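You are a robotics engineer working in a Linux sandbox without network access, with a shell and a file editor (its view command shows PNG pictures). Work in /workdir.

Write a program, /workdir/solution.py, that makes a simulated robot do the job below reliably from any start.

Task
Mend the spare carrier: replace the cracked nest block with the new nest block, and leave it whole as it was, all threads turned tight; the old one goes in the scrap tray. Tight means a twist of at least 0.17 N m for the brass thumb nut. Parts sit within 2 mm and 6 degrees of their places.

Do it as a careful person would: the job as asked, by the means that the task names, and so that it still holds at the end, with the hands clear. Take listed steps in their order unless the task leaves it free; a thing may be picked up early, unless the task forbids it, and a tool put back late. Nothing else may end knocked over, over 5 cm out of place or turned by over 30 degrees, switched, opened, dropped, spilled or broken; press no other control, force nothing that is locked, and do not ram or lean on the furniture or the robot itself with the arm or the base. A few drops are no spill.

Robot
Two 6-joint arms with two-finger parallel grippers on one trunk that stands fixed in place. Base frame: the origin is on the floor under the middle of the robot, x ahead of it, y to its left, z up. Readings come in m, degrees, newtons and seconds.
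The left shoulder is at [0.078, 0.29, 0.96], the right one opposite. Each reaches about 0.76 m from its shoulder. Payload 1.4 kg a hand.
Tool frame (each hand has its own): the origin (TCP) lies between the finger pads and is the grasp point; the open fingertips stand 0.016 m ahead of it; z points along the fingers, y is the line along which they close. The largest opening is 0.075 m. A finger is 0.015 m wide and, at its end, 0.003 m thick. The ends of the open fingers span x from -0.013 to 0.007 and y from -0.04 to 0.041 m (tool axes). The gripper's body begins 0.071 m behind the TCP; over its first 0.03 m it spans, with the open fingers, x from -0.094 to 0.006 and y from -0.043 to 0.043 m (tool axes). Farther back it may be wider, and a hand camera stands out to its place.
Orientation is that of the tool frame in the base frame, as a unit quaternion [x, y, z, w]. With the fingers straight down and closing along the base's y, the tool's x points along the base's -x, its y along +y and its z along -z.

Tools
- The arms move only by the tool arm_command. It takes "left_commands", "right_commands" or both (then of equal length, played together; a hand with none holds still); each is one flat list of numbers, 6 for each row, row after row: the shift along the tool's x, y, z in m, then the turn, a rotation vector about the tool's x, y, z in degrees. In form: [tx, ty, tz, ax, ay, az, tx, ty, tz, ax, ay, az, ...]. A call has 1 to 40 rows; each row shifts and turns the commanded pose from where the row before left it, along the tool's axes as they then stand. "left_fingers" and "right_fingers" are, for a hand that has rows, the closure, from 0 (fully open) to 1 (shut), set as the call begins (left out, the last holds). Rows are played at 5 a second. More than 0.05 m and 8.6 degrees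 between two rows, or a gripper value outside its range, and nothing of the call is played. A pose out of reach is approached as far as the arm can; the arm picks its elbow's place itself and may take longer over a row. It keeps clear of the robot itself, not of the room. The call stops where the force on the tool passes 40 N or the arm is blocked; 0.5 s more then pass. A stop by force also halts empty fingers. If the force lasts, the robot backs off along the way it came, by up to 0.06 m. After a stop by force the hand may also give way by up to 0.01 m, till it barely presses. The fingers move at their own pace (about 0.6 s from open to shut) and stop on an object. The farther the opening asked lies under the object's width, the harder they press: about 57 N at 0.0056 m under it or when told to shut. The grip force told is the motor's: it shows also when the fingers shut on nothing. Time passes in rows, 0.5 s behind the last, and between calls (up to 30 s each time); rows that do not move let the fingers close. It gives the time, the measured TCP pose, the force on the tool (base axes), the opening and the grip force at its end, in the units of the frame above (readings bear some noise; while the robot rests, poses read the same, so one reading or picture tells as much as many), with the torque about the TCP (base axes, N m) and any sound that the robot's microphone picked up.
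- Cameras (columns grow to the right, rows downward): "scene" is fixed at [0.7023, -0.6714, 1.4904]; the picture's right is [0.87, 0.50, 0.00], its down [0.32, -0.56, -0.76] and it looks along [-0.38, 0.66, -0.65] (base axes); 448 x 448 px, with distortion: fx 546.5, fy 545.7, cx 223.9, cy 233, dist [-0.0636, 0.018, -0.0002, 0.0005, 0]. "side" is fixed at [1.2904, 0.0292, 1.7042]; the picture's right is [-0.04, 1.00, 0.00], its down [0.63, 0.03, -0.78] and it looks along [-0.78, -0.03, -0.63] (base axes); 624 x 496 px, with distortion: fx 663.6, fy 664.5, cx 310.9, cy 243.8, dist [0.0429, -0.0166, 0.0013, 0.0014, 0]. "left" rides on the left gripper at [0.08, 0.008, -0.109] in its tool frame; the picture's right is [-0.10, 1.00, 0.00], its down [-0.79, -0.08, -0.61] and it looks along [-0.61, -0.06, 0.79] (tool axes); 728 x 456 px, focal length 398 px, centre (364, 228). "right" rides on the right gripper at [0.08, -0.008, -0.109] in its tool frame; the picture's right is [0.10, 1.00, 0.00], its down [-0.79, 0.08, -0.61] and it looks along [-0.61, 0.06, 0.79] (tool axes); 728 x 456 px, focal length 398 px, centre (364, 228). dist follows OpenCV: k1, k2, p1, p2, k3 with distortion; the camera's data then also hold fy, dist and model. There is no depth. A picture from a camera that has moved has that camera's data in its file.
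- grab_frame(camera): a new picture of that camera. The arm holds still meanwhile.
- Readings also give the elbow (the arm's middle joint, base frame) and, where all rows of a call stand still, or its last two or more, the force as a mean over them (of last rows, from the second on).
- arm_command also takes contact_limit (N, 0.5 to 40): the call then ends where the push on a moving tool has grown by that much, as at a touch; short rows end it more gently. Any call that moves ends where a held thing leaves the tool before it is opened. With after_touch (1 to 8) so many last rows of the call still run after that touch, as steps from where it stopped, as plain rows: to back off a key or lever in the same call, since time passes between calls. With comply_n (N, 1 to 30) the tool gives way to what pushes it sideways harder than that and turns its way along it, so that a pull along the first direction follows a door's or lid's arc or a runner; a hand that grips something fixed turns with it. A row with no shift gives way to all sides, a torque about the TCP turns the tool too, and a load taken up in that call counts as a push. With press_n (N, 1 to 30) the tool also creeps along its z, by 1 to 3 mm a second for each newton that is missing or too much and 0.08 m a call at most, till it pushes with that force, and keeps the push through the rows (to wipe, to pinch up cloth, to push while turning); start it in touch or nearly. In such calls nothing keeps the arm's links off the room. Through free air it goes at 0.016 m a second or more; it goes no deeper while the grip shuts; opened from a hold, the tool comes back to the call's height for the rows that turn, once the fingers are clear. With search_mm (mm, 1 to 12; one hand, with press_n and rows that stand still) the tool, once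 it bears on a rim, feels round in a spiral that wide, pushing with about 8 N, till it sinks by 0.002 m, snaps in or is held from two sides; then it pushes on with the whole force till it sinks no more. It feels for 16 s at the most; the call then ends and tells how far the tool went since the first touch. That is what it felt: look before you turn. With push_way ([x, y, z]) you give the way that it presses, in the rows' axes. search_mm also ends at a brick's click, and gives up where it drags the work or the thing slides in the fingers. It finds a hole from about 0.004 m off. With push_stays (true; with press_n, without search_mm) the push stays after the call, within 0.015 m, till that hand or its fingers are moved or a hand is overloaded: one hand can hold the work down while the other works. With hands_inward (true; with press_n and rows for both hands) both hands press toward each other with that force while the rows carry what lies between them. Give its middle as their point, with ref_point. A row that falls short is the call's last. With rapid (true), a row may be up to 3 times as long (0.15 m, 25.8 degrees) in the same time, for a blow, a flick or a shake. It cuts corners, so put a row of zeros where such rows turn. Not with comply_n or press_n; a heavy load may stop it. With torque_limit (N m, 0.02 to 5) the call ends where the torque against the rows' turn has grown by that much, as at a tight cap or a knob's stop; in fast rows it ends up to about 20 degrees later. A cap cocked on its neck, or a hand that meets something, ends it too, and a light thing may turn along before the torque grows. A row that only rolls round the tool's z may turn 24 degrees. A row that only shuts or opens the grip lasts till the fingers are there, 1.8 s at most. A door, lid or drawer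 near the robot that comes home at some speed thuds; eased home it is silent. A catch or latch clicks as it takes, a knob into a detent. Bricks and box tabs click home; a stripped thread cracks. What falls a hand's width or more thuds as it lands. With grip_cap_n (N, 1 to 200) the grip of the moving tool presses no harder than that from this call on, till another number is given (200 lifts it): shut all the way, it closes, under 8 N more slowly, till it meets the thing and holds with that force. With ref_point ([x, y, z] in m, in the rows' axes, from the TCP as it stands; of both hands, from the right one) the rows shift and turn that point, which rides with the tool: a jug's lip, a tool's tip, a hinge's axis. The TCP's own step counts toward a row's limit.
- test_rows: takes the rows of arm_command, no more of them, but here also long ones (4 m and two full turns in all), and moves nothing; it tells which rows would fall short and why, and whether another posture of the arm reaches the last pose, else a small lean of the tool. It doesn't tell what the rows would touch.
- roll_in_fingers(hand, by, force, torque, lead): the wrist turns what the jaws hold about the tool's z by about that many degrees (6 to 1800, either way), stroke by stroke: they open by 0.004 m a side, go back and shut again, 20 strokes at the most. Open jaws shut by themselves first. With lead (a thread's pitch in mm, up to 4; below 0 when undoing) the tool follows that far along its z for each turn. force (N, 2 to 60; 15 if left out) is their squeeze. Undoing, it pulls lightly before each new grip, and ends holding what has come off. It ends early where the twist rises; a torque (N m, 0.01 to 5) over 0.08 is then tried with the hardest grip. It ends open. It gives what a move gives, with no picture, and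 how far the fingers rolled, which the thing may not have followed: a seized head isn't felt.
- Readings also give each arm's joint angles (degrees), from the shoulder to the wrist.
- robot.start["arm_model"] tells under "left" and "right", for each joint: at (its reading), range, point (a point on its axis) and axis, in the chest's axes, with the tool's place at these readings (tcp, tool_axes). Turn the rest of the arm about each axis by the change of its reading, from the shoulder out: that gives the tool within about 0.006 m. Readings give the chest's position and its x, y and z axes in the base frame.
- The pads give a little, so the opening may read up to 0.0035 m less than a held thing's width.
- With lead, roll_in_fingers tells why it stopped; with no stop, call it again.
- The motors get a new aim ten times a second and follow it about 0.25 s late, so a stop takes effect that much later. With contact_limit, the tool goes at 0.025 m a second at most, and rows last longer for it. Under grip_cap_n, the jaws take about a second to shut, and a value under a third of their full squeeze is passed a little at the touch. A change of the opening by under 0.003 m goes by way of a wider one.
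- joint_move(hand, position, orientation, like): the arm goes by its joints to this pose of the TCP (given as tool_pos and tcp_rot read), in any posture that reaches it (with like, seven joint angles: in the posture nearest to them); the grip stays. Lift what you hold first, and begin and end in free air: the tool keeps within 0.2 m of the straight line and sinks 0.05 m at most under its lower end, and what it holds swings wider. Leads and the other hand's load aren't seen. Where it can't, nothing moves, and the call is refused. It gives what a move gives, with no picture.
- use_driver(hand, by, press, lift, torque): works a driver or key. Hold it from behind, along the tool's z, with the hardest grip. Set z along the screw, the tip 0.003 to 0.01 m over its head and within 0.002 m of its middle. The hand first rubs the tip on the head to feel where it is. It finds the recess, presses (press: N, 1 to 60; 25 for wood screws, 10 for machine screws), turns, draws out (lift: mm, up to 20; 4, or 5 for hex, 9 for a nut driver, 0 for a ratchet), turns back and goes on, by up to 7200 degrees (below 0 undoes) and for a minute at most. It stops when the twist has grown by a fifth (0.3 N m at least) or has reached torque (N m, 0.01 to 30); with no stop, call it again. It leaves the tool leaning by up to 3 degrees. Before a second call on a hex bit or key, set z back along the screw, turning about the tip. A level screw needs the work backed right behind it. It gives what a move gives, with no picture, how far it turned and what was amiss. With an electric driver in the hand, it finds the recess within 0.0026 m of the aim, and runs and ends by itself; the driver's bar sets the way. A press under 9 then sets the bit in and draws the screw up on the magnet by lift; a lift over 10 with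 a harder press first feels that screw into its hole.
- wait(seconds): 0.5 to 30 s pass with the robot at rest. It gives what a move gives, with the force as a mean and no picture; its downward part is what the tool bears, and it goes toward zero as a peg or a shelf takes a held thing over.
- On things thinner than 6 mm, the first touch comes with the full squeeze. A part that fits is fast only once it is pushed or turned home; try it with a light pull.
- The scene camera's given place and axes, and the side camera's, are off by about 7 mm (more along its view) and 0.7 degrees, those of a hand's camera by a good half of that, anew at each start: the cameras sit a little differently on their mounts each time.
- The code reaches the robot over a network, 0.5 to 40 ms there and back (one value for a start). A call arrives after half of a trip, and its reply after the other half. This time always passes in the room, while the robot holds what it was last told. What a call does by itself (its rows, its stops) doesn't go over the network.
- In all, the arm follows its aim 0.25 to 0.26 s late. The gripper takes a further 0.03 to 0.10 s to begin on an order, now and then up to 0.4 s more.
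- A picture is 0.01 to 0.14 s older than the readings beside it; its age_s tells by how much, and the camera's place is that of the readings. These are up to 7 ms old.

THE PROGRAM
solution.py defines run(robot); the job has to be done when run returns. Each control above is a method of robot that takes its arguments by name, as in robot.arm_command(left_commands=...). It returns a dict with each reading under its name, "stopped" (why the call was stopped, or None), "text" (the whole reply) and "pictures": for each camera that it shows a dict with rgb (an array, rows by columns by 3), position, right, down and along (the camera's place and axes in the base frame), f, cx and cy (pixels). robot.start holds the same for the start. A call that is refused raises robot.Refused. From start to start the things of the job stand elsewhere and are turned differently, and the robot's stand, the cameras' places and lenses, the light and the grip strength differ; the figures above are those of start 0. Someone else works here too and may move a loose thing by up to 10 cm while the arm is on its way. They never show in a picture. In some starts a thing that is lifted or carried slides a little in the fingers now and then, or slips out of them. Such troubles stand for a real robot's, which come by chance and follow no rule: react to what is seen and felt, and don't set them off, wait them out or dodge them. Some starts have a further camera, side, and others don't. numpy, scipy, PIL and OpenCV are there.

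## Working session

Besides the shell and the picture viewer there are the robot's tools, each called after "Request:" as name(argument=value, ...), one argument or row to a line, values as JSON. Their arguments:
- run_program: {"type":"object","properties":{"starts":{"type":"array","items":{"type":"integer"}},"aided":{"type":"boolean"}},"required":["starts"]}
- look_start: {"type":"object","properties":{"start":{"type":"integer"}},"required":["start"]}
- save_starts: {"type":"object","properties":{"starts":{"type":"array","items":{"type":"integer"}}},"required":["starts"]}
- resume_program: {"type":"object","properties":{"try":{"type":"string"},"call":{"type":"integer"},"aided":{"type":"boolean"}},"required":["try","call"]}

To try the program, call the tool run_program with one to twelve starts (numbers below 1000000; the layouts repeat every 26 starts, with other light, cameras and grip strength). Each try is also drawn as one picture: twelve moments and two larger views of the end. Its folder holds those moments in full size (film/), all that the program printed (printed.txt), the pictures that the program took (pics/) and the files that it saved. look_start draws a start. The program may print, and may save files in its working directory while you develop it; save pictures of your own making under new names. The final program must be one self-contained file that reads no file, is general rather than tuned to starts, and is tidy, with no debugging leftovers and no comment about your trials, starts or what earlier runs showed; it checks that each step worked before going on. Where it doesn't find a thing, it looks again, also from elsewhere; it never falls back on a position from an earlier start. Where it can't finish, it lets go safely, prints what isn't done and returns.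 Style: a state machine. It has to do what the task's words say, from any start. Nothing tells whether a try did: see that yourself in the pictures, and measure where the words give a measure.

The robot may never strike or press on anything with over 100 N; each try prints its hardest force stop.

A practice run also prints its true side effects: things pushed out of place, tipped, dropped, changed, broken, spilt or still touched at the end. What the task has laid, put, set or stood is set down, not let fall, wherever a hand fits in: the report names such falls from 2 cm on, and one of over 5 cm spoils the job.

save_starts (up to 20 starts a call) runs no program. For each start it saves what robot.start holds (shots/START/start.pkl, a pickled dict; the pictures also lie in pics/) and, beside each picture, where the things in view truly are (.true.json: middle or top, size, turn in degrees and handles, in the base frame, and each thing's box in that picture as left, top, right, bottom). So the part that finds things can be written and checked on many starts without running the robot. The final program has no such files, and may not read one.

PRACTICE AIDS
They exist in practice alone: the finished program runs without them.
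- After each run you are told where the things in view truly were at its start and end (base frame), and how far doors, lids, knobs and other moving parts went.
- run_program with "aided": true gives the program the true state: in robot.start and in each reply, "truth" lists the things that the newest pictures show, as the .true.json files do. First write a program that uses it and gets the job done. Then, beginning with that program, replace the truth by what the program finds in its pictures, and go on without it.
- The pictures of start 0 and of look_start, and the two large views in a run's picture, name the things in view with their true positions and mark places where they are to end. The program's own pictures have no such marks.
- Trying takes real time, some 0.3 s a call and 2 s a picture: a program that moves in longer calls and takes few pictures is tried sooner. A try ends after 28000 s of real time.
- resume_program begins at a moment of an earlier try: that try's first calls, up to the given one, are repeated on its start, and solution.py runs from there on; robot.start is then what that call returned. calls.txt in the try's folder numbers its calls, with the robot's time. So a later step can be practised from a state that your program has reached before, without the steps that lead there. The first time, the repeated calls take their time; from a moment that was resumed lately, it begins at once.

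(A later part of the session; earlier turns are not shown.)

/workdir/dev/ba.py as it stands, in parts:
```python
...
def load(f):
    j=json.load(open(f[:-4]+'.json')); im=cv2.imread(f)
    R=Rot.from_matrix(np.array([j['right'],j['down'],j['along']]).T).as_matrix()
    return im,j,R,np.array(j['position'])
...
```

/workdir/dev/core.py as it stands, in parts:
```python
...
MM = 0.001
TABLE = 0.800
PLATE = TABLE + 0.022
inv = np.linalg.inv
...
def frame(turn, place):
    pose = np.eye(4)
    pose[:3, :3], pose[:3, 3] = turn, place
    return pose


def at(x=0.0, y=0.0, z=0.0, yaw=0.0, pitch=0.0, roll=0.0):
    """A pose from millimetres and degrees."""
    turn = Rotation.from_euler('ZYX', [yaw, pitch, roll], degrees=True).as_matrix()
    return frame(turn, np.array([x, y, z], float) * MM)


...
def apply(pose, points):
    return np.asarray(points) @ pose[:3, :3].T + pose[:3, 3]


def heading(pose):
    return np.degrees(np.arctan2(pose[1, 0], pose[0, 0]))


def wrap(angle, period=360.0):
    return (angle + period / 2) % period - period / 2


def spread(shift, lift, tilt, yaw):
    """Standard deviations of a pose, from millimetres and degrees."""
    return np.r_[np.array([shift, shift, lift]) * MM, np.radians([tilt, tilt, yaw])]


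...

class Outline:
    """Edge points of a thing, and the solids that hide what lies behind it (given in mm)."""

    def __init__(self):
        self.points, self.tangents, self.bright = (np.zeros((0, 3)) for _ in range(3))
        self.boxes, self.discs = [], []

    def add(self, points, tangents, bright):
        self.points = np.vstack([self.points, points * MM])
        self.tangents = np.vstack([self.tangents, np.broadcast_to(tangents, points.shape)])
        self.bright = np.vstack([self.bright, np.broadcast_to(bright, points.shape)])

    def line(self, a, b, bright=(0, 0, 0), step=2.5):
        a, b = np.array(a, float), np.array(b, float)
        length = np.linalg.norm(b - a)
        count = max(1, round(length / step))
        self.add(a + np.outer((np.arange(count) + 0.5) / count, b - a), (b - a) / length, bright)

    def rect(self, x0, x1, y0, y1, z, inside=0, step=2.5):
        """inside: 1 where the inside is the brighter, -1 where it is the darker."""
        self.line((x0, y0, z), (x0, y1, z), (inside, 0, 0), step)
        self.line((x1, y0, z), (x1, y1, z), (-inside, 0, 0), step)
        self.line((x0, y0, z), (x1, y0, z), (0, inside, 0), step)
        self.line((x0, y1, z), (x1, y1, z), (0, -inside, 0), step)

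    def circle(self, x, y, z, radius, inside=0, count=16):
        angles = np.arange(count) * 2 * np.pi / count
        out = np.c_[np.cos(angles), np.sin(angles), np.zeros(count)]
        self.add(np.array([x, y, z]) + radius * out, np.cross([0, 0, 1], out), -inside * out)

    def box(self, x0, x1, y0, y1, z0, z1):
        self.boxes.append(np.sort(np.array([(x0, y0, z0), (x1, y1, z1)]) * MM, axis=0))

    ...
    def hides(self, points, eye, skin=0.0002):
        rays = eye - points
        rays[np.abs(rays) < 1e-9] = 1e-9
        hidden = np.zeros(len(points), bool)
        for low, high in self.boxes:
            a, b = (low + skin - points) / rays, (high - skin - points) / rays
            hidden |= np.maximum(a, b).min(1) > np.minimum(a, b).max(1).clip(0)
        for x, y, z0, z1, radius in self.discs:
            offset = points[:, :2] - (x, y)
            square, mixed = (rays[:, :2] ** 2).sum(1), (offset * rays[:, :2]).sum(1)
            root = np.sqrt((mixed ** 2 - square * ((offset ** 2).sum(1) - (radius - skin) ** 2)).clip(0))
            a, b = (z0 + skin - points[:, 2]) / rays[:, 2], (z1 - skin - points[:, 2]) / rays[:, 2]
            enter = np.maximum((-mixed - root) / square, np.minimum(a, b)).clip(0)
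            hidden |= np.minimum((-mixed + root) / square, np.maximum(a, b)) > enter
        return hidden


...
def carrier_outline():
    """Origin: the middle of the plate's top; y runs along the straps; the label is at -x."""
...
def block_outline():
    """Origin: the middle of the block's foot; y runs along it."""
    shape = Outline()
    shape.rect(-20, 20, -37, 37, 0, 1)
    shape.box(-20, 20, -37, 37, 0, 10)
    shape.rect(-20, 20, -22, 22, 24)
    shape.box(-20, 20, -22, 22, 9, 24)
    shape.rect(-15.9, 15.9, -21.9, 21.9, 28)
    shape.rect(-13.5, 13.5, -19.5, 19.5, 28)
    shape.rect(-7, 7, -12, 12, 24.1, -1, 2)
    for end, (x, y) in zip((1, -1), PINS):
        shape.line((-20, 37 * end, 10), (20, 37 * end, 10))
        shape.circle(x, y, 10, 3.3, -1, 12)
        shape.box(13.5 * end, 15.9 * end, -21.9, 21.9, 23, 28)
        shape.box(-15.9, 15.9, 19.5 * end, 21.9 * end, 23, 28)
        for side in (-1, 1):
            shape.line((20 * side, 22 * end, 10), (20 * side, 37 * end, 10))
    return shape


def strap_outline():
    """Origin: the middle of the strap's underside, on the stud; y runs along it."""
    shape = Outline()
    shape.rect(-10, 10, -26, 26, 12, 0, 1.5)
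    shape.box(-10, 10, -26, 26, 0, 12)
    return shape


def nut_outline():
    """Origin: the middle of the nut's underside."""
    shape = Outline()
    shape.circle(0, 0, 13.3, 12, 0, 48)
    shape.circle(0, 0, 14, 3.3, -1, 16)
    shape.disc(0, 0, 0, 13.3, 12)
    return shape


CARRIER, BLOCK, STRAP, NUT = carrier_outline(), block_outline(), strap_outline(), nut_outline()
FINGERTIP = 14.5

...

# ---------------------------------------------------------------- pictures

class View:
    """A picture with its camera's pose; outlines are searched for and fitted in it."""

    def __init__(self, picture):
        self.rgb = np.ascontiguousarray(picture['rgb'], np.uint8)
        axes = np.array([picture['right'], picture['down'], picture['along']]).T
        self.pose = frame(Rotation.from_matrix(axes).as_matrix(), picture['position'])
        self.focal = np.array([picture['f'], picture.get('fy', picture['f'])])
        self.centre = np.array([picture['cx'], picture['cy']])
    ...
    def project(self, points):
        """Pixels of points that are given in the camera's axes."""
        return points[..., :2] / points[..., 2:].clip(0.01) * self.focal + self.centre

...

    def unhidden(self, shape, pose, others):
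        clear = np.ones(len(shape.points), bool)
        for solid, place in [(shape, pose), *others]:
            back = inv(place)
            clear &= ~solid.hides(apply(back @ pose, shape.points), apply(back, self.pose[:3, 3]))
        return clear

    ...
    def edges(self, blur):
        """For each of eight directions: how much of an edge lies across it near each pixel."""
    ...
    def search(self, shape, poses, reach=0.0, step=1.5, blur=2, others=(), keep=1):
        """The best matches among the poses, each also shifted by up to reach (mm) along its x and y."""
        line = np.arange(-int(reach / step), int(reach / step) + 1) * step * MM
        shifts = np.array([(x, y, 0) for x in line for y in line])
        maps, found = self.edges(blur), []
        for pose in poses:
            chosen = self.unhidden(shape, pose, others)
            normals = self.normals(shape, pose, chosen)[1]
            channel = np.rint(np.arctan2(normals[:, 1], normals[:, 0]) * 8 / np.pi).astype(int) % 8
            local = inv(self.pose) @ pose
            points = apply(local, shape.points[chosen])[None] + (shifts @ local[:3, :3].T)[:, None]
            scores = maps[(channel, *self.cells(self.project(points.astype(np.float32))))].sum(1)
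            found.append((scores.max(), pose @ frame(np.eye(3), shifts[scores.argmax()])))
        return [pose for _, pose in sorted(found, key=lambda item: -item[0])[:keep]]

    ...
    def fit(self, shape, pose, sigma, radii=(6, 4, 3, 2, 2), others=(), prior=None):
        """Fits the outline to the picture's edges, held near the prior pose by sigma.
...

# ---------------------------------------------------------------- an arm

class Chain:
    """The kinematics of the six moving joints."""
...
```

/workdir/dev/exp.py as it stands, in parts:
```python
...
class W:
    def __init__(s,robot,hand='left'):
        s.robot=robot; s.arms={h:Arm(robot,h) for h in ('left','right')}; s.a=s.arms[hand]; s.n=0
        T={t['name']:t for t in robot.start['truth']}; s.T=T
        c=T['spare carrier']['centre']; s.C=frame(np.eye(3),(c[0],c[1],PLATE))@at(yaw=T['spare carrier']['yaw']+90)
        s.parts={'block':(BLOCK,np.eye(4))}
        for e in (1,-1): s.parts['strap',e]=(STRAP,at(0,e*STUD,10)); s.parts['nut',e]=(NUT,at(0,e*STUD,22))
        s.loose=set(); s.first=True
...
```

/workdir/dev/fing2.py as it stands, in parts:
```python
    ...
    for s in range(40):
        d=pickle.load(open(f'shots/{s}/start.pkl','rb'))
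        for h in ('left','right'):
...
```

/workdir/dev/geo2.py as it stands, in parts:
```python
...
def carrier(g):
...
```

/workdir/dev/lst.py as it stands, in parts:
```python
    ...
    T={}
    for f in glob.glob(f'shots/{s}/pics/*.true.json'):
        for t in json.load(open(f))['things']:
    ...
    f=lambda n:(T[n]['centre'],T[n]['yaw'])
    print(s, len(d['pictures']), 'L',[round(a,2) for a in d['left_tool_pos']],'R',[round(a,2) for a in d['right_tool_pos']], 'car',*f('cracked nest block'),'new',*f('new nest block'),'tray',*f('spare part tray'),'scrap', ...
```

View /workdir/dev/m.png

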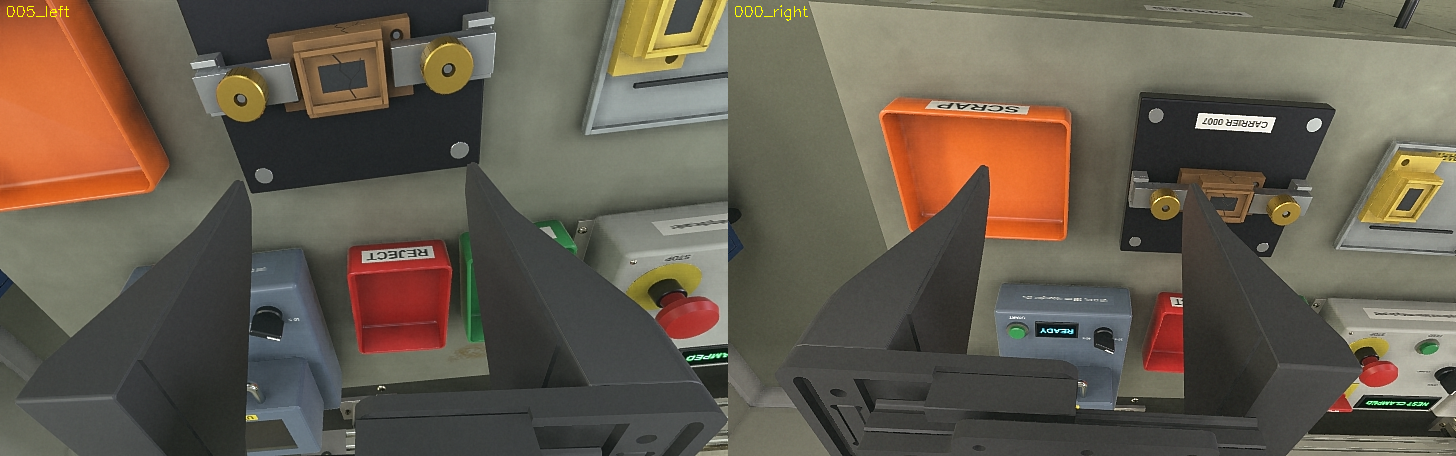

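```bash
cd /workdir/dev; python3 - <<'E'
s=open('core.py').read()
old=s[s.index("class Outline:"):s.index("    def add(self, points")]
s=s.replace(old,'''class Outline:
    """Edge points of a thing, and the solids that hide what lies behind it (given in mm)."""

    def __init__(self, parts=()):
        self.points, self.tangents, self.bright = (np.zeros((0, 3)) for _ in range(3))
        self.boxes, self.discs, self.parts = [], [], list(parts)
        for shape, pose in parts:
            self.add(apply(pose, shape.points) / MM, shape.tangents @ pose[:3, :3].T, shape.bright @ pose[:3, :3].T)

''')
s=s.replace('''    def circle(self, x, y, z,''','''    def posts(self, x, y, z0, z1):
        """The four upright edges of a box round the origin."""
        for corner in ((x, y), (x, -y), (-x, y), (-x, -y)):
            self.line((*corner, z0), (*corner, z1), step=2)

    def circle(self, x, y, z,''')
s=s.replace('''        for low, high in self.boxes:
            a, b = (low''','''        for shape, pose in self.parts:
            hidden |= shape.hides(apply(inv(pose), points), apply(inv(pose), eye))
        for low, high in self.boxes:
            a, b = (low''')
s=s.replace('''    shape.rect(-7, 7, -12, 12, 24.1, -1, 2)
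''','''    shape.rect(-7, 7, -12, 12, 24.1, -1, 2)
    shape.posts(20, 37, 0, 10)
    shape.posts(20, 22, 10, 24)
''')
s=s.replace('''    shape.rect(-10, 10, -26, 26, 12, 0, 1.5)
''','''    shape.rect(-10, 10, -26, 26, 12, 0, 1.5)
    shape.rect(-10, 10, -26, 26, 0.2, 0, 2.5)
    shape.posts(10, 26, 0, 12)
''')
s=s.replace('''    shape.circle(0, 0, 14, 3.3, -1, 16)
''','''    shape.circle(0, 0, 0.5, 12, 0, 48)
    shape.circle(0, 0, 14, 3.3, -1, 16)
''')
s=s.replace('''CARRIER, BLOCK, STRAP, NUT = carrier_outline(), block_outline(), strap_outline(), nut_outline()
''','''def tray_outline():
    """The scrap tray. Origin: the middle of its foot; y runs along it."""
    shape = Outline()
    for side in (-1, 1):
        for inset, z in ((0, 31.5), (3, 31.5), (0, 1.5)):
            shape.line(((62 - inset) * side, -66, z), ((62 - inset) * side, 66, z), step=4)
            shape.line((-53, (75 - inset) * side, z), (53, (75 - inset) * side, z), step=4)
        shape.box(59 * side, 62 * side, -72, 72, 0, 31.5)
        shape.box(-59, 59, 72 * side, 75 * side, 0, 31.5)
    shape.box(-61, 61, -74, 74, 0, 4)
    return shape


CARRIER, BLOCK, STRAP, NUT, TRAY = carrier_outline(), block_outline(), strap_outline(), nut_outline(), tray_outline()
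HUES = {'yellow': (36.5, 66), 'brown': (23.5, 36.5), 'orange': (10, 27)}
''')
s=s.replace('''    def unhidden(self''','''    def colour(self, name):
        """For each pixel: 1 where it has the named colour; for 'dark', how dark it is."""
        hue, saturation, value = cv2.split(cv2.cvtColor(
            cv2.GaussianBlur(self.rgb, (0, 0), 0.7).astype(np.float32) / 255, cv2.COLOR_RGB2HSV))
        if name == 'dark':
            return -np.log(value.clip(0.15, 1))
        low, high = HUES[name]
        return ((hue > low) & (hue < high) & (value > 0.12) & (self.free > 0)) * ((saturation - 0.3) / 0.1).clip(0, 1)

    def share_of(self, name, pose, points):
        """The share of these points of a thing (mm) that show the named colour, fingers aside."""
        cells = self.cells(self.project(apply(inv(self.pose) @ pose, np.array(points) * MM)))
        return float(self.colour(name)[cells].sum() / max(1, self.free[cells].sum()))

    def plan(self, name, height):
        """The colour as it would lie on a level plane over the bench, on the PLAN grid."""
        grid = np.dstack([*np.meshgrid(*PLAN, indexing='ij'), np.full((len(PLAN[0]), len(PLAN[1])), height)])
        pixels = self.project(apply(inv(self.pose), grid)).clip(-9, 9999).astype(np.float32)
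        return cv2.remap(self.colour(name).astype(np.float32), pixels, None, cv2.INTER_LINEAR)

    def patches(self, name, height, area):
        """Places of patches of a colour, those nearest to the area (square mm) first."""
        mask = cv2.morphologyEx((self.plan(name, height) > 0.5).astype(np.uint8), cv2.MORPH_CLOSE, np.ones((3, 3)))
        mask = cv2.morphologyEx(mask, cv2.MORPH_OPEN, np.ones((3, 3)))
        found = []
        for contour in cv2.findContours(mask, cv2.RETR_EXTERNAL, cv2.CHAIN_APPROX_SIMPLE)[0]:
            misfit = abs(np.log((cv2.contourArea(cv2.convexHull(contour)) * PLAN_CELL ** 2 + 1) / area))
            if misfit < 1.4:
                column, row = cv2.minAreaRect(contour)[0]
                found.append((misfit, (PLAN[0][0] + row * PLAN_CELL * MM, PLAN[1][0] + column * PLAN_CELL * MM)))
        return [place for _, place in sorted(found)]

    def plates(self, count=3):
        """Places of dark squares of the carrier's size that bear something brass."""
        dark, brass = self.plan('dark', PLATE), self.plan('yellow', PLATE + 0.03)
        inner, outer = round(140 / PLAN_CELL), round(210 / PLAN_CELL)
        score = cv2.blur(dark, (inner, inner)) - cv2.blur(dark, (outer, outer))
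        score *= (cv2.blur(brass, (inner, inner)) / 0.02).clip(0, 1)
        places = []
        for _ in range(count):
            column, row = cv2.minMaxLoc(score)[3]
            places.append((PLAN[0][row], PLAN[1][column]))
            cv2.circle(score, (column, row), inner // 2, -1.0, -1)
        return places

    def unhidden(self''')
s=s.replace('''class View:''','''PLAN_CELL = 2.0
PLAN = np.arange(0.12, 0.85, PLAN_CELL * MM), np.arange(-0.65, 0.65, PLAN_CELL * MM)


class View:''')
s=s.replace('''        maps, found = self.edges(blur), []
        for pose in poses:
            chosen = self.unhidden(shape, pose, others)
''','''        maps, found = self.edges(blur), []
        sparse = np.arange(len(shape.points)) % (1 + len(shape.points) // 400) == 0
        for pose in poses:
            chosen = self.unhidden(shape, pose, others) & sparse
''')
s=s.replace('''

# ---------------------------------------------------------------- an arm''','''
    def match(self, shape, poses, reach, sigma, others=()):
        """Searches and then fits; gives the best of the fits."""
        scale = self.focal[0] * MM / np.linalg.norm(poses[0][:3, 3] - self.pose[:3, 3])
        step = 2.0 if reach > 10 else 1.0
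        blur = int(np.clip(round(0.6 * step * scale), 1, 3))
        starts = self.search(shape, poses, reach, step, blur, others, keep=3)
        radii = (3 * blur + 1, 2 * blur + 1, blur + 1, 2, 2)
        return max((self.fit(shape, start, sigma, radii, others) for start in starts), key=lambda fit: fit[1] * fit[2] ** 0.5)


def level(place, height, yaw=0.0):
    """An upright pose at a place on the bench (m)."""
    return frame(at(yaw=yaw)[:3, :3], (place[0], place[1], height))


def levelled(pose, height):
    return level(pose[:2, 3], height, heading(pose))


# ---------------------------------------------------------------- an arm''')
open('core.py','w').write(s)
E
cd /workdir; cat > dev/t.py <<'E'
import sys; sys.path.append('/workdir/dev')
from exp import *
import json,glob,time
def truth(s):
    T={}
    for f in glob.glob(f'shots/{s}/pics/*.true.json'):
        for t in json.load(open(f))['things']:
            if 'centre' in t: T[t['name']]=t
    return T
parts=[(CARRIER,np.eye(4)),(BLOCK,np.eye(4))]+[(STRAP,at(0,e*52,10)) for e in (1,-1)]+[(NUT,at(0,e*52,22)) for e in (1,-1)]
sh=Outline(parts)
def e(P,t): return '%3.0f/%3.0f'%(np.linalg.norm(P[:2,3]-t['centre'][:2])*1e3,wrap(heading(P)-t['yaw']-90,180))
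for s in range(40):
    d=pickle.load(open(f'shots/{s}/start.pkl','rb')); T=truth(s)
    for cam in ('scene',):
        t0=time.time(); v=View(d['pictures'][cam]); o=[]
        for p in v.plates()[:2]:
            F,share,n=v.match(sh,[level(p,PLATE,y) for y in range(-90,90,6)],20,spread(10,1,.5,3)); o.append('%s %.2f'%(e(F,T['spare carrier']),share))
        o.append('| tray')
        for p in v.patches('orange',TABLE+.02,21000)[:2]:
            F,share,n=v.match(TRAY,[level(p,TABLE,y) for y in range(-90,90,4)],16,spread(10,1,.5,3)); o.append('%s %.2f'%(e(F,T['scrap tray']),share))
        o.append('| new')
        for p in v.patches('yellow',TABLE+.018,4200)[:3]:
            F,share,n=v.match(BLOCK,[level(p,TABLE+.003,y) for y in range(-90,90,6)],16,spread(10,1,.5,3)); o.append('%s %.2f %.2f'%(e(F,T['new nest block']),share,v.share_of('yellow',F,[(x,y,24) for x in (-17,-11,11,17) for y in (-18,-9,0,9,18)])))
        print(s,*o,round(time.time()-t0,1))
E
python3 dev/t.py
```

```text
0  56/  7 0.35  14/ -0 0.75 | tray  14/ -0 0.64 | new  14/ -1 0.77 0.85 191/ 10 0.44 0.47 1.3
1 268/ 86 0.33 299/  0 0.27 | tray  10/ -0 0.62 | new  16/  2 0.75 0.95 402/ 88 0.30 0.34 1.2
2  14/  0 0.75  42/ -2 0.35 | tray  13/  0 0.59 | new  15/ -0 0.65 1.00 472/-72 0.28 0.50 1.2
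3  34/ -6 0.26 276/-88 0.27 | tray   9/  1 0.63 | new   9/ -1 0.78 1.00 1.1
4  13/ -0 0.45  64/ -0 0.33 | tray  22/ -2 0.63 | new  19/ -1 0.71 0.98 1.0
5  11/  0 0.76 277/ 85 0.29 | tray  10/  0 0.51 | new 374/-78 0.26 0.81   9/  1 0.75 0.98 163/ 18 0.34 0.26 1.2
6  56/ -3 0.18 299/ -1 0.19 | tray  18/  2 0.52 | new  33/ -0 0.78 1.00 276/-85 0.34 0.67 166/-81 0.30 0.15 1.2
7  47/  0 0.40 304/-86 0.20 | tray  25/ -1 0.67 | new  20/  0 0.68 1.00 287/ 40 0.38 0.30 181/  3 0.33 0.15 1.2
8  24/ -6 0.31  61/ 13 0.31 | tray  19/ -1 0.59 | new   7/ -0 0.89 1.00 1.0
9  20/  0 0.43  43/  0 0.37 | tray   8/  1 0.60 | new   7/  0 0.75 1.00 1.0
10  29/-10 0.24 274/ 84 0.24 | tray   6/ -1 0.68 | new   3/  0 0.74 1.00 400/ 59 0.23 0.60 131/-20 0.34 0.15 1.2
11   4/ -0 0.84  55/ -2 0.37 | tray   3/ -2 0.48 | new   7/ -1 0.79 1.00 136/-80 0.25 0.10 1.1
12   3/  8 0.42 328/ -3 0.28 | tray   9/  0 0.52 | new  10/ -1 0.73 1.00 490/-15 0.34 0.70 194/ 87 0.29 0.10 1.2
13  21/ -5 0.25  43/  0 0.26 | tray  14/ -0 0.66 | new  14/  1 0.82 1.00 1.0
14  57/  3 0.19  23/ -1 0.72 | tray  26/ -1 0.60 | new  22/ -1 0.82 1.00 1.1
15  27/  1 0.30  44/  7 0.28 | tray   4/  1 0.55 | new  10/  1 0.87 1.00 1.1
16   2/ -0 0.34 220/  1 0.23 | tray  32/  1 0.64 | new  32/  0 0.70 1.00  30/ 71 0.30 0.15 1.1
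17  24/  1 0.37 297/-75 0.28 | tray  25/  0 0.60 | new 263/-19 0.40 0.50  41/  0 0.67 1.00 178/-12 0.36 0.75 1.2
18  10/ -1 0.75 279/-84 0.15 | tray  12/ -1 0.58 | new   7/ -1 0.69 1.00 458/-76 0.21 0.51 1.2
19  10/ -6 0.32 256/-89 0.25 | tray  14/ -1 0.61 | new   9/ -0 0.82 0.99 479/ 80 0.23 0.42 1.1
20  27/-16 0.30 279/ -1 0.28 | tray  12/  2 0.64 | new  17/  0 0.79 1.00 301/  0 0.47 0.55 459/ -1 0.31 0.77 1.3
21  10/ -1 0.76 293/-90 0.28 | tray   8/ -1 0.63 | new  12/ -1 0.63 1.00 432/-14 0.22 0.60 251/ 74 0.44 0.70 1.3
22  17/ -0 0.39 310/ 90 0.23 | tray   8/ -0 0.77 | new   4/ -0 0.81 1.00 468/-25 0.25 0.61  87/-22 0.30 0.33 1.3
23  64/ 88 0.32 244/  0 0.28 | tray   9/ -1 0.70 | new  17/  2 0.69 0.71 360/ 73 0.25 0.82 222/-20 0.39 0.36 1.3
24  56/ -0 0.22  22/  0 0.85 | tray  23/  0 0.69 | new  21/ -0 0.82 1.00 1.1
25  81/ -0 0.23  42/ -2 0.33 | tray   9/ -0 0.40 | new   9/ -0 0.59 1.00 1.0
26   2/  7 0.41 233/ 89 0.23 | tray   9/  1 0.70 | new 468/ 90 0.30 0.95   8/  0 0.72 1.00 1.1
27   9/  0 0.81 279/ 85 0.24 | tray   9/  0 0.68 | new  10/  1 0.71 1.00 1.1
28  75/  4 0.21 265/ 77 0.27 | tray   7/  1 0.61 | new   6/  0 0.67 0.95 412/-69 0.21 0.71 171/ 82 0.34 0.29 1.2
29  17/  0 0.75 265/-90 0.30 | tray  17/ -1 0.59 | new  17/  1 0.62 1.00 484/  5 0.18 0.76 265/-87 0.37 0.44 1.3
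30   5/ 13 0.34 307/  0 0.23 | tray  19/ -1 0.66 | new  18/  1 0.73 1.00 466/ 17 0.27 0.62 1.1
31  35/  4 0.31 298/ 90 0.29 | tray   5/ -0 0.64 | new  14/ -0 0.70 1.00 193/ 15 0.38 0.53  99/  5 0.31 0.43 1.2
32  15/ -1 0.27 212/  2 0.24 | tray  19/  0 0.61 | new  21/ -1 0.77 1.00 188/-10 0.30 0.60 1.1
33  35/ -1 0.38  75/  0 0.28 | tray  19/ -2 0.57 | new  23/ -0 0.75 1.00 477/ 34 0.37 0.50 1.1
34  29/ -1 0.24  60/  2 0.29 | tray   6/  0 0.52 | new   9/  0 0.71 1.00 140/-68 0.25 0.55 1.1
35  69/ -0 0.21 222/  0 0.19 | tray  10/ -0 0.57 | new  19/  0 0.67 1.00 212/  7 0.26 0.14 1.2
36  14/  0 0.72 332/  0 0.29 | tray  11/  1 0.58 | new  17/ -0 0.80 1.00 450/-43 0.37 0.62 489/ 60 0.26 1.00 1.3
37  28/  5 0.31 275/-88 0.26 | tray   9/  0 0.61 | new  11/ -1 0.76 1.00 113/-63 0.26 0.30 214/ 12 0.34 0.70 1.3
38 282/ 84 0.30  40/ -1 0.41 | tray   2/ -0 0.71 | new   7/  1 0.66 0.87 328/ 67 0.37 0.60 235/-41 0.34 0.65 1.2
39   7/ -0 0.76 286/ 78 0.26 | tray   6/ -0 0.68 | new 432/-88 0.27 1.00   9/  1 0.69 1.00 229/-87 0.32 0.40 1.2
```

```bash
cd /workdir/dev; python3 - <<'E'
s=open('core.py').read()
old=s[s.index("    def plates(self"):s.index("    def unhidden(self")]
s=s.replace(old,'''    def plates(self, count=3):
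        """Upright poses of the dark squares that look most like the carrier."""
        dark, line = self.plan('dark', PLATE), np.arange(-120, 121, PLAN_CELL)
        x, y = np.meshgrid(line, line, indexing='ij')
        yaws, scores = np.arange(-90, 90, 10), []
        for yaw in np.radians(yaws):
            across, along = np.abs(x * np.cos(yaw) + y * np.sin(yaw)), np.abs(y * np.cos(yaw) - x * np.sin(yaw))
            template = (np.maximum(across, along) < 82) * np.where(across < 18, 0.3, 1)
            scores.append(cv2.matchTemplate(dark, template.astype(np.float32), cv2.TM_CCOEFF_NORMED))
        best, turn, half, poses = np.max(scores, 0), np.argmax(scores, 0), len(line) // 2, []
        for _ in range(count):
            column, row = cv2.minMaxLoc(best)[3]
            poses.append(level((PLAN[0][row + half], PLAN[1][column + half]), PLATE, yaws[turn[row, column]]))
            cv2.circle(best, (column, row), half // 2, -1.0, -1)
        return poses

''')
s=s.replace("np.arange(0.12, 0.85, PLAN_CELL * MM)","np.arange(0.1, 0.85, PLAN_CELL * MM)")
open('core.py','w').write(s)
s=open('t.py').read()
s=s.replace("[level(p,PLATE,y) for y in range(-90,90,6)]","[p@at(yaw=y) for y in range(-21,22,3)]").replace("('scene',)","('scene','side')")
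s=s[:s.index("        o.append('| tray')")]+"        print(s,*o,round(time.time()-t0,1),end='\\n' if cam=='side' else '   ||  ')\n"
open('t2.py','w').write(s)
E
cd /workdir; python3 dev/t2.py
```

```text
0  14/ -0 0.75 502/-73 0.17 0.6   ||  0  11/ 89 0.33 245/ -5 0.21 0.5
1  22/-86 0.35 246/  1 0.28 0.4   ||  1 458/-11 0.00 344/-71 0.00 0.3
2  14/  0 0.74 458/ 79 0.11 0.5   ||  2   3/ -0 0.81 269/-90 0.27 0.5
3 579/ 49 0.00 593/-71 0.00 0.3   ||  3 541/ -1 0.00 395/-51 0.00 0.4
4 500/-51 0.00 519/ 69 0.00 0.3   ||  4   4/-90 0.34 209/-12 0.10 0.5
5  11/-90 0.31 276/ 11 0.22 0.4   ||  5 606/ 79 0.00 597/ -1 0.00 0.3
6  24/-89 0.30 365/  7 0.05 0.5   ||  6 496/ 69 0.00   8/ -0 0.78 0.4
7  29/ 89 0.32 387/ -0 0.09 0.4   ||  7 564/ 69 0.00 524/ 49 0.00 0.3
8 563/ 69 0.00 482/  9 0.00 0.3   ||  8   3/ 90 0.31 249/ -3 0.22 0.5
9 515/-81 0.00 538/ 69 0.00 0.3   ||  9   3/-90 0.30 253/  7 0.12 0.5
10 610/ 89 0.00   2/ 90 0.32 0.4   ||  10   9/-90 0.38 232/  0 0.24 0.5
11   6/ 89 0.32 259/  1 0.10 0.5   ||  11 477/-11 0.00 513/-51 0.00 0.3
12   8/-90 0.36 242/ 78 0.29 0.5   ||  12   9/ -0 0.72 537/-75 0.06 0.5
13 492/ 69 0.00 489/ 69 0.00 0.3   ||  13 510/-71 0.00 539/-41 0.00 0.3
14 369/ 39 0.00  26/ 89 0.31 0.4   ||  14   4/ -0 0.84 263/-88 0.28 0.5
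15 544/-11 0.00 483/-51 0.00 0.3   ||  15  11/ 90 0.28 283/  2 0.20 0.5
16  36/-89 0.32 473/ 60 0.10 0.4   ||  16   8/ -0 0.79  49/ -0 0.44 0.5
17  28/  0 0.77 287/  9 0.28 0.4   ||  17 316/-28 0.00 440/ 29 0.00 0.3
18 498/-41 0.00   9/ 89 0.33 0.4   ||  18   9/-89 0.30 282/ 11 0.20 0.5
19 486/-31 0.00 592/ 59 0.00 0.3   ||  19   4/-90 0.31 497/ 69 0.00 0.4
20 616/ 89 0.00 568/ 19 0.00 0.3   ||  20   6/-90 0.29 507/-51 0.00 0.4
21  10/ -1 0.76 445/  7 0.22 0.4   ||  21   4/  0 0.79 532/-90 0.11 0.5
22   6/ 90 0.38 371/-23 0.16 0.4   ||  22  19/-90 0.31 269/ -1 0.21 0.5
23  11/ 89 0.34 244/  0 0.28 0.4   ||  23 517/-69 0.00  19/ 89 0.27 0.4
24 298/ 59 0.00 439/ 89 0.00 0.3   ||  24  28/ -0 0.57 126/ -2 0.32 0.5
25 304/ 79 0.00 349/ -1 0.00 0.3   ||  25 472/-11 0.00 474/-51 0.00 0.3
26   7/ 90 0.36 580/ -1 0.00 0.4   ||  26  15/  0 0.75 242/ -2 0.21 0.5
27 553/ 69 0.00 519/ 69 0.00 0.3   ||  27 457/-41 0.00 444/ 89 0.00 0.3
28   5/-89 0.31 403/-90 0.07 0.4   ||  28   8/  0 0.74 598/-86 0.18 0.5
29  17/  0 0.76 268/  2 0.22 0.5   ||  29 356/ 19 0.00 358/-81 0.00 0.3
30 485/ 89 0.00 470/ 49 0.00 0.3   ||  30 421/ 29 0.00 440/-41 0.00 0.4
31 589/-51 0.00 600/-51 0.00 0.3   ||  31   7/ -0 0.79  62/ -4 0.29 0.5
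32  20/-90 0.31 324/-86 0.10 0.4   ||  32   6/ -0 0.82 313/ 88 0.21 0.5
33 561/ 69 0.00 498/ 39 0.00 0.3   ||  33   7/ 90 0.34 527/-12 0.01 0.5
34 398/ 79 0.00 334/-51 0.00 0.3   ||  34   9/ 87 0.36 265/ 10 0.22 0.5
35 538/-51 0.00  12/ 90 0.31 0.4   ||  35 437/  9 0.00 523/ 69 0.00 0.3
36 618/-31 0.00 582/-31 0.00 0.3   ||  36  11/  0 0.72 268/-90 0.22 0.5
37  10/-90 0.38  65/-90 0.21 0.4   ||  37 468/  9 0.00 514/-41 0.00 0.4
38  17/ -1 0.54 274/  6 0.27 0.4   ||  38 574/ 69 0.00 539/-81 0.00 0.3
39   7/ -0 0.76 272/  2 0.27 0.5   ||  39 516/ 39 0.00 629/ 89 0.00 0.4
```

```bash
cd /workdir/dev; python3 - <<'E'
s=open('core.py').read()
old=s[s.index("    def plates(self"):s.index("    def unhidden(self")]
s=s.replace(old,'''    def plates(self, count=3):
        """Places and turns of the dark squares that look most like the carrier's plate."""
        dark, line = self.plan('dark', PLATE), np.arange(-110, 111, PLAN_CELL)
        dark[::2] += 0.3  # keeps the correlation low where the picture is flat
        x, y = np.meshgrid(line, line, indexing='ij')
        yaws, scores = np.arange(-40, 50, 10), []
        for yaw in np.radians(yaws):
            out = np.maximum(np.abs(x * np.cos(yaw) + y * np.sin(yaw)), np.abs(y * np.cos(yaw) - x * np.sin(yaw)))
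            template = (out < 82) * np.where(out < 30, 0.4, 1)
            scores.append(cv2.matchTemplate(dark, template.astype(np.float32), cv2.TM_CCOEFF_NORMED))
        best, turn, half, found = np.max(scores, 0), np.argmax(scores, 0), len(line) // 2, []
        for _ in range(count):
            column, row = cv2.minMaxLoc(best)[3]
            found.append(((PLAN[0][row + half], PLAN[1][column + half]), yaws[turn[row, column]]))
            cv2.circle(best, (column, row), half // 2, -1.0, -1)
        return found

''')
open('core.py','w').write(s)
s=open('t2.py').read()
s=s.replace("[p@at(yaw=y) for y in range(-21,22,3)],20","[level(p[0],PLATE,wrap(p[1]+y+q,180)) for y in range(-15,16,3) for q in (0,90)],26")
open('t2.py','w').write(s)
E
cd /workdir; python3 dev/t2.py
```

```text
0  14/ -0 0.75 270/  5 0.20 0.7   ||  0  11/ -1 0.88 247/-88 0.27 0.6
1  15/ -0 0.80 213/-84 0.26 0.6   ||  1   7/ -0 0.79 444/-26 0.10 0.6
2  14/  0 0.74 475/ 81 0.12 0.6   ||  2   3/ -0 0.81 269/-90 0.28 0.6
3   8/  0 0.82 241/ 74 0.20 0.6   ||  3   2/  0 0.79 408/ 47 0.09 0.6
4  19/ -0 0.73 264/ 89 0.27 0.6   ||  4   3/  1 0.83 191/ 87 0.09 0.6
5  11/  0 0.76 278/ 83 0.30 0.6   ||  5   7/ -0 0.77 343/ -0 0.08 0.7
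6  24/  1 0.76 364/  4 0.05 0.6   ||  6   8/ -0 0.78 383/-83 0.12 0.7
7 389/ 89 0.15 420/ -4 0.18 0.6   ||  7   6/ -0 0.89 166/ 83 0.08 0.7
8  11/ -0 0.75 250/ 66 0.29 0.6   ||  8   3/ -0 0.80 265/ 69 0.21 0.7
9 382/-88 0.12   7/  0 0.73 0.6   ||  9   3/  0 0.79 277/-90 0.28 0.6
10   2/ -0 0.82 228/-86 0.24 0.6   ||  10   9/  0 0.81 325/ -2 0.23 0.6
11   4/ -0 0.84 257/ -1 0.10 0.6   ||  11   7/  0 0.77 356/-24 0.11 0.6
12   8/  0 0.82 219/ 14 0.12 0.6   ||  12   9/ -0 0.72  85/  1 0.27 0.7
13  12/  0 0.86 242/ -3 0.26 0.6   ||  13  17/ -1 0.50 365/-88 0.15 0.6
14  23/ -1 0.73 235/ -9 0.25 0.6   ||  14   4/ -0 0.84 263/-88 0.28 0.7
15   4/  1 0.85 243/ -4 0.24 0.6   ||  15  10/ -1 0.77 288/-88 0.23 0.7
16  34/  1 0.80 196/  7 0.11 0.6   ||  16   8/ -0 0.79 402/ 83 0.22 0.6
17  28/  0 0.77 299/-88 0.30 0.6   ||  17   1/ -0 0.89 101/ -0 0.18 0.7
18  10/ -1 0.75 257/-70 0.18 0.6   ||  18   8/  1 0.79 285/  8 0.20 0.7
19  12/ -1 0.82 257/ 54 0.19 0.6   ||  19   5/  0 0.81 277/-68 0.20 0.6
20  12/  0 0.84 433/  4 0.06 0.6   ||  20   6/  0 0.77 399/ 90 0.17 0.6
21  10/ -1 0.76 286/ 86 0.31 0.7   ||  21   4/  0 0.79 563/-76 0.15 0.7
22   6/ -0 0.81 328/ 66 0.13 0.6   ||  22  17/  1 0.80 276/ 87 0.24 0.7
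23 244/  0 0.28   3/ -0 0.52 0.6   ||  23  16/  0 0.84 443/ 48 0.07 0.7
24  22/  0 0.85  56/ -0 0.22 0.7   ||  24  25/ -1 0.75 473/-18 0.11 0.7
25   5/ -0 0.68  81/ -0 0.23 0.7   ||  25   9/  0 0.73 561/-90 0.06 0.7
26   7/  0 0.77 506/ 46 0.12 0.7   ||  26  15/  0 0.75 235/-31 0.21 0.8
27   9/  0 0.81 255/ 89 0.23 0.7   ||  27  10/ -0 0.80 227/ 72 0.15 0.8
28   5/  0 0.76 398/ 83 0.07 0.7   ||  28   8/  0 0.74 601/ 90 0.20 0.7
29  17/  0 0.75 265/-84 0.25 0.7   ||  29   7/  0 0.74 236/-26 0.19 0.7
30  17/ -0 0.76 443/ 45 0.11 0.6   ||  30  10/ -0 0.84 453/ 68 0.21 0.7
31   9/ -1 0.87 258/-85 0.23 0.6   ||  31  12/  0 0.50 516/-77 0.22 0.7
32  18/  0 0.82 235/  0 0.13 0.6   ||  32   6/ -0 0.82 329/-10 0.23 0.7
33  20/ -0 0.81 472/ 42 0.13 0.6   ||  33   7/ -0 0.79 548/ 75 0.01 0.6
34   7/  0 0.88  96/ -1 0.20 0.6   ||  34   2/  0 0.82 332/  7 0.21 0.6
35  11/ -0 0.81 262/ -5 0.10 0.7   ||  35   7/  1 0.79 247/  1 0.10 0.7
36  14/  0 0.71 467/-25 0.20 0.7   ||  36  11/  0 0.72 274/ 83 0.21 0.7
37  10/  0 0.87 233/-85 0.22 0.7   ||  37   3/ -0 0.86 243/-87 0.22 0.7
38  16/ -0 0.54 282/ 86 0.31 0.6   ||  38  17/ -1 0.62 233/ -5 0.17 0.8
39   7/ -0 0.76 282/ 83 0.26 0.7   ||  39   3/ -0 0.86  83/ -0 0.17 0.7
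```

```bash
cd /workdir; python3 - <<'E'
s=open('dev/t2.py').read()
a=s.index("        for p in v.plates()"); b=s.index("        print(s,*o")
s=s[:a]+'''        r=[]
        for p in v.patches('yellow',PLATE+.03,700)[:6]:
            F,share,n=v.match(sh,[level(p,PLATE,y)@at(y=52*q) for y in range(-90,90,5) for q in (1,-1)],8,spread(10,1,.5,3)); r.append((share*(n>300),F))
        o=['%s %.2f'%(e(F,T['spare carrier']),share) for share,F in sorted(r,key=lambda x:-x[0])[:3]]
'''+s[b:]
open('dev/t3.py','w').write(s)
E
python3 dev/t3.py
```

```text
0  14/ -0 0.75  14/ -0 0.75 301/ 15 0.33 2.2   ||  0  11/ -1 0.88  11/ -1 0.88 259/ 90 0.27 2.4
1  15/ -0 0.80  15/ -0 0.80 298/ 86 0.32 1.7   ||  1   7/ -0 0.79   7/ -0 0.79 241/ 80 0.24 1.5
2  14/  0 0.74  14/  0 0.74 323/-87 0.22 1.7   ||  2   3/ -0 0.81   3/ -0 0.81 320/ 89 0.33 3.1
3   8/  0 0.82   8/  0 0.82 114/  8 0.26 2.2   ||  3   2/  0 0.79   2/  0 0.79 247/ 89 0.21 1.7
4  19/ -0 0.73  19/ -0 0.73 213/ 75 0.21 1.6   ||  4   3/  1 0.83   3/  1 0.83 543/  0 0.36 3.2
5  11/  0 0.76  11/  0 0.76 240/-12 0.30 2.7   ||  5   7/ -0 0.78   7/ -0 0.77 290/-88 0.25 3.7
6  24/  1 0.75  24/  1 0.75 291/ -4 0.26 3.7   ||  6   8/ -0 0.78   8/ -0 0.78 316/ -5 0.26 3.7
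7  23/  0 0.73  23/  0 0.73 273/ 87 0.31 4.0   ||  7   6/ -0 0.89   6/ -0 0.89 216/-36 0.28 2.5
8  11/ -0 0.75  11/ -0 0.75 155/ 39 0.28 1.7   ||  8   3/ -0 0.80   3/ -0 0.80 446/ 10 0.26 3.7
9   7/  0 0.73   7/  0 0.73 1.4   ||  9   3/  0 0.80   3/  0 0.80 319/ -6 0.23 3.2
10   2/ -0 0.81   2/ -0 0.81 191/-60 0.26 3.2   ||  10   9/  0 0.81   9/  0 0.81 254/ 33 0.28 3.6
11   4/ -0 0.84   4/ -0 0.84 247/-17 0.28 2.2   ||  11   7/  0 0.78   7/  0 0.77 311/ 85 0.28 3.3
12   8/  0 0.82   8/  0 0.81 255/ -8 0.28 2.7   ||  12   9/ -0 0.72   9/ -0 0.72 435/ -0 0.38 3.5
13  12/  0 0.86  12/  0 0.86 1.2   ||  13   9/ -0 0.77   9/ -0 0.77 289/ -4 0.24 2.7
14  23/ -1 0.73  23/ -1 0.73 206/-71 0.29 2.2   ||  14   4/ -0 0.84   4/ -0 0.84 532/ -1 0.36 3.1
15   4/  1 0.85   4/  1 0.85 213/ 71 0.28 2.7   ||  15  10/ -1 0.77  10/ -1 0.77 229/-19 0.28 3.2
16  34/  1 0.80  34/  1 0.80 299/ 24 0.23 2.5   ||  16   8/ -0 0.79   8/ -0 0.79 316/ 88 0.30 3.2
17  28/  0 0.78  28/  0 0.78 591/ -0 0.34 2.3   ||  17   1/ -0 0.89   1/ -0 0.89 1.4
18  10/ -1 0.76  10/ -1 0.75 235/ 85 0.26 2.2   ||  18   8/  1 0.80   8/  1 0.79 244/-13 0.24 3.6
19  12/ -1 0.82  12/ -1 0.82 254/-88 0.31 2.0   ||  19   5/  0 0.81   5/  0 0.81 307/ 80 0.22 2.9
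20  12/  0 0.85  12/  0 0.84 281/  0 0.29 2.8   ||  20   6/  0 0.77   6/  0 0.77 251/ 90 0.24 1.5
21  10/ -1 0.76  10/ -1 0.76 337/ 85 0.29 3.0   ||  21 254/-76 0.26 327/ 88 0.25 320/ -1 0.25 2.1
22   6/ -0 0.81   6/ -0 0.81 258/ 89 0.33 2.9   ||  22  17/  0 0.80  17/  1 0.80  88/  3 0.33 2.9
23  11/ -1 0.78  11/ -1 0.78 174/-76 0.27 2.4   ||  23  16/  0 0.84  16/  0 0.83 223/ 86 0.26 2.1
24  22/ -0 0.85  22/ -0 0.85 161/  9 0.25 1.5   ||  24  24/ -1 0.75  24/ -1 0.75 230/  9 0.25 2.8
25   5/ -0 0.68   5/ -0 0.68 243/-57 0.22 1.6   ||  25   9/  0 0.74   9/  0 0.73 301/ -5 0.24 3.1
26   7/  0 0.77   7/  0 0.77 237/ 84 0.28 1.5   ||  26  15/  0 0.75  15/  0 0.75 315/ 81 0.23 2.5
27   9/  0 0.81   9/  0 0.81 231/ -6 0.19 1.4   ||  27  10/ -0 0.80  10/ -0 0.80 250/ 77 0.23 1.4
28   5/  0 0.76   5/  0 0.76 258/-80 0.23 2.2   ||  28   8/  0 0.73   8/  0 0.73 307/ 89 0.25 2.3
29  17/  0 0.76  17/  0 0.75 286/-77 0.26 2.3   ||  29   7/  0 0.74   7/  0 0.74 267/ 90 0.25 2.5
30  17/ -0 0.75  17/ -0 0.75 247/ 90 0.28 1.9   ||  30  10/ -0 0.84  10/ -0 0.83 330/-89 0.25 2.7
31   9/ -1 0.87   9/ -1 0.87 198/-88 0.27 2.6   ||  31   7/ -0 0.79   7/ -0 0.79 318/-89 0.36 2.8
32  18/  0 0.84  18/  0 0.83 215/ 85 0.27 2.4   ||  32   6/ -0 0.82   6/ -0 0.82 301/-78 0.21 2.9
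33  20/ -0 0.81  20/ -0 0.81 292/ 90 0.31 1.8   ||  33   7/ -0 0.79   7/ -0 0.79 553/ -1 0.38 2.7
34   7/  0 0.88   7/  0 0.88 221/ -1 0.29 2.2   ||  34   2/  0 0.82   2/  0 0.82 304/ -1 0.27 2.4
35  11/ -0 0.81  11/ -0 0.81 328/ 79 0.19 1.9   ||  35   7/  1 0.79   7/  1 0.78 290/  1 0.20 1.5
36  14/  0 0.72  14/  0 0.71 239/-50 0.28 2.7   ||  36  11/  0 0.72  11/  0 0.72 551/-14 0.30 2.8
37  10/  0 0.87  10/  0 0.87 237/-16 0.26 2.3   ||  37   3/ -0 0.86   3/ -0 0.86 284/ 83 0.28 2.6
38   4/ -1 0.83   4/ -1 0.83 326/-89 0.41 1.7   ||  38  17/ -1 0.62  17/ -1 0.62 319/ 65 0.19 1.3
39   7/ -0 0.76   7/ -0 0.76 320/ 89 0.33 2.2   ||  39   3/ -0 0.86   3/ -0 0.86 232/  1 0.17 1.4
```

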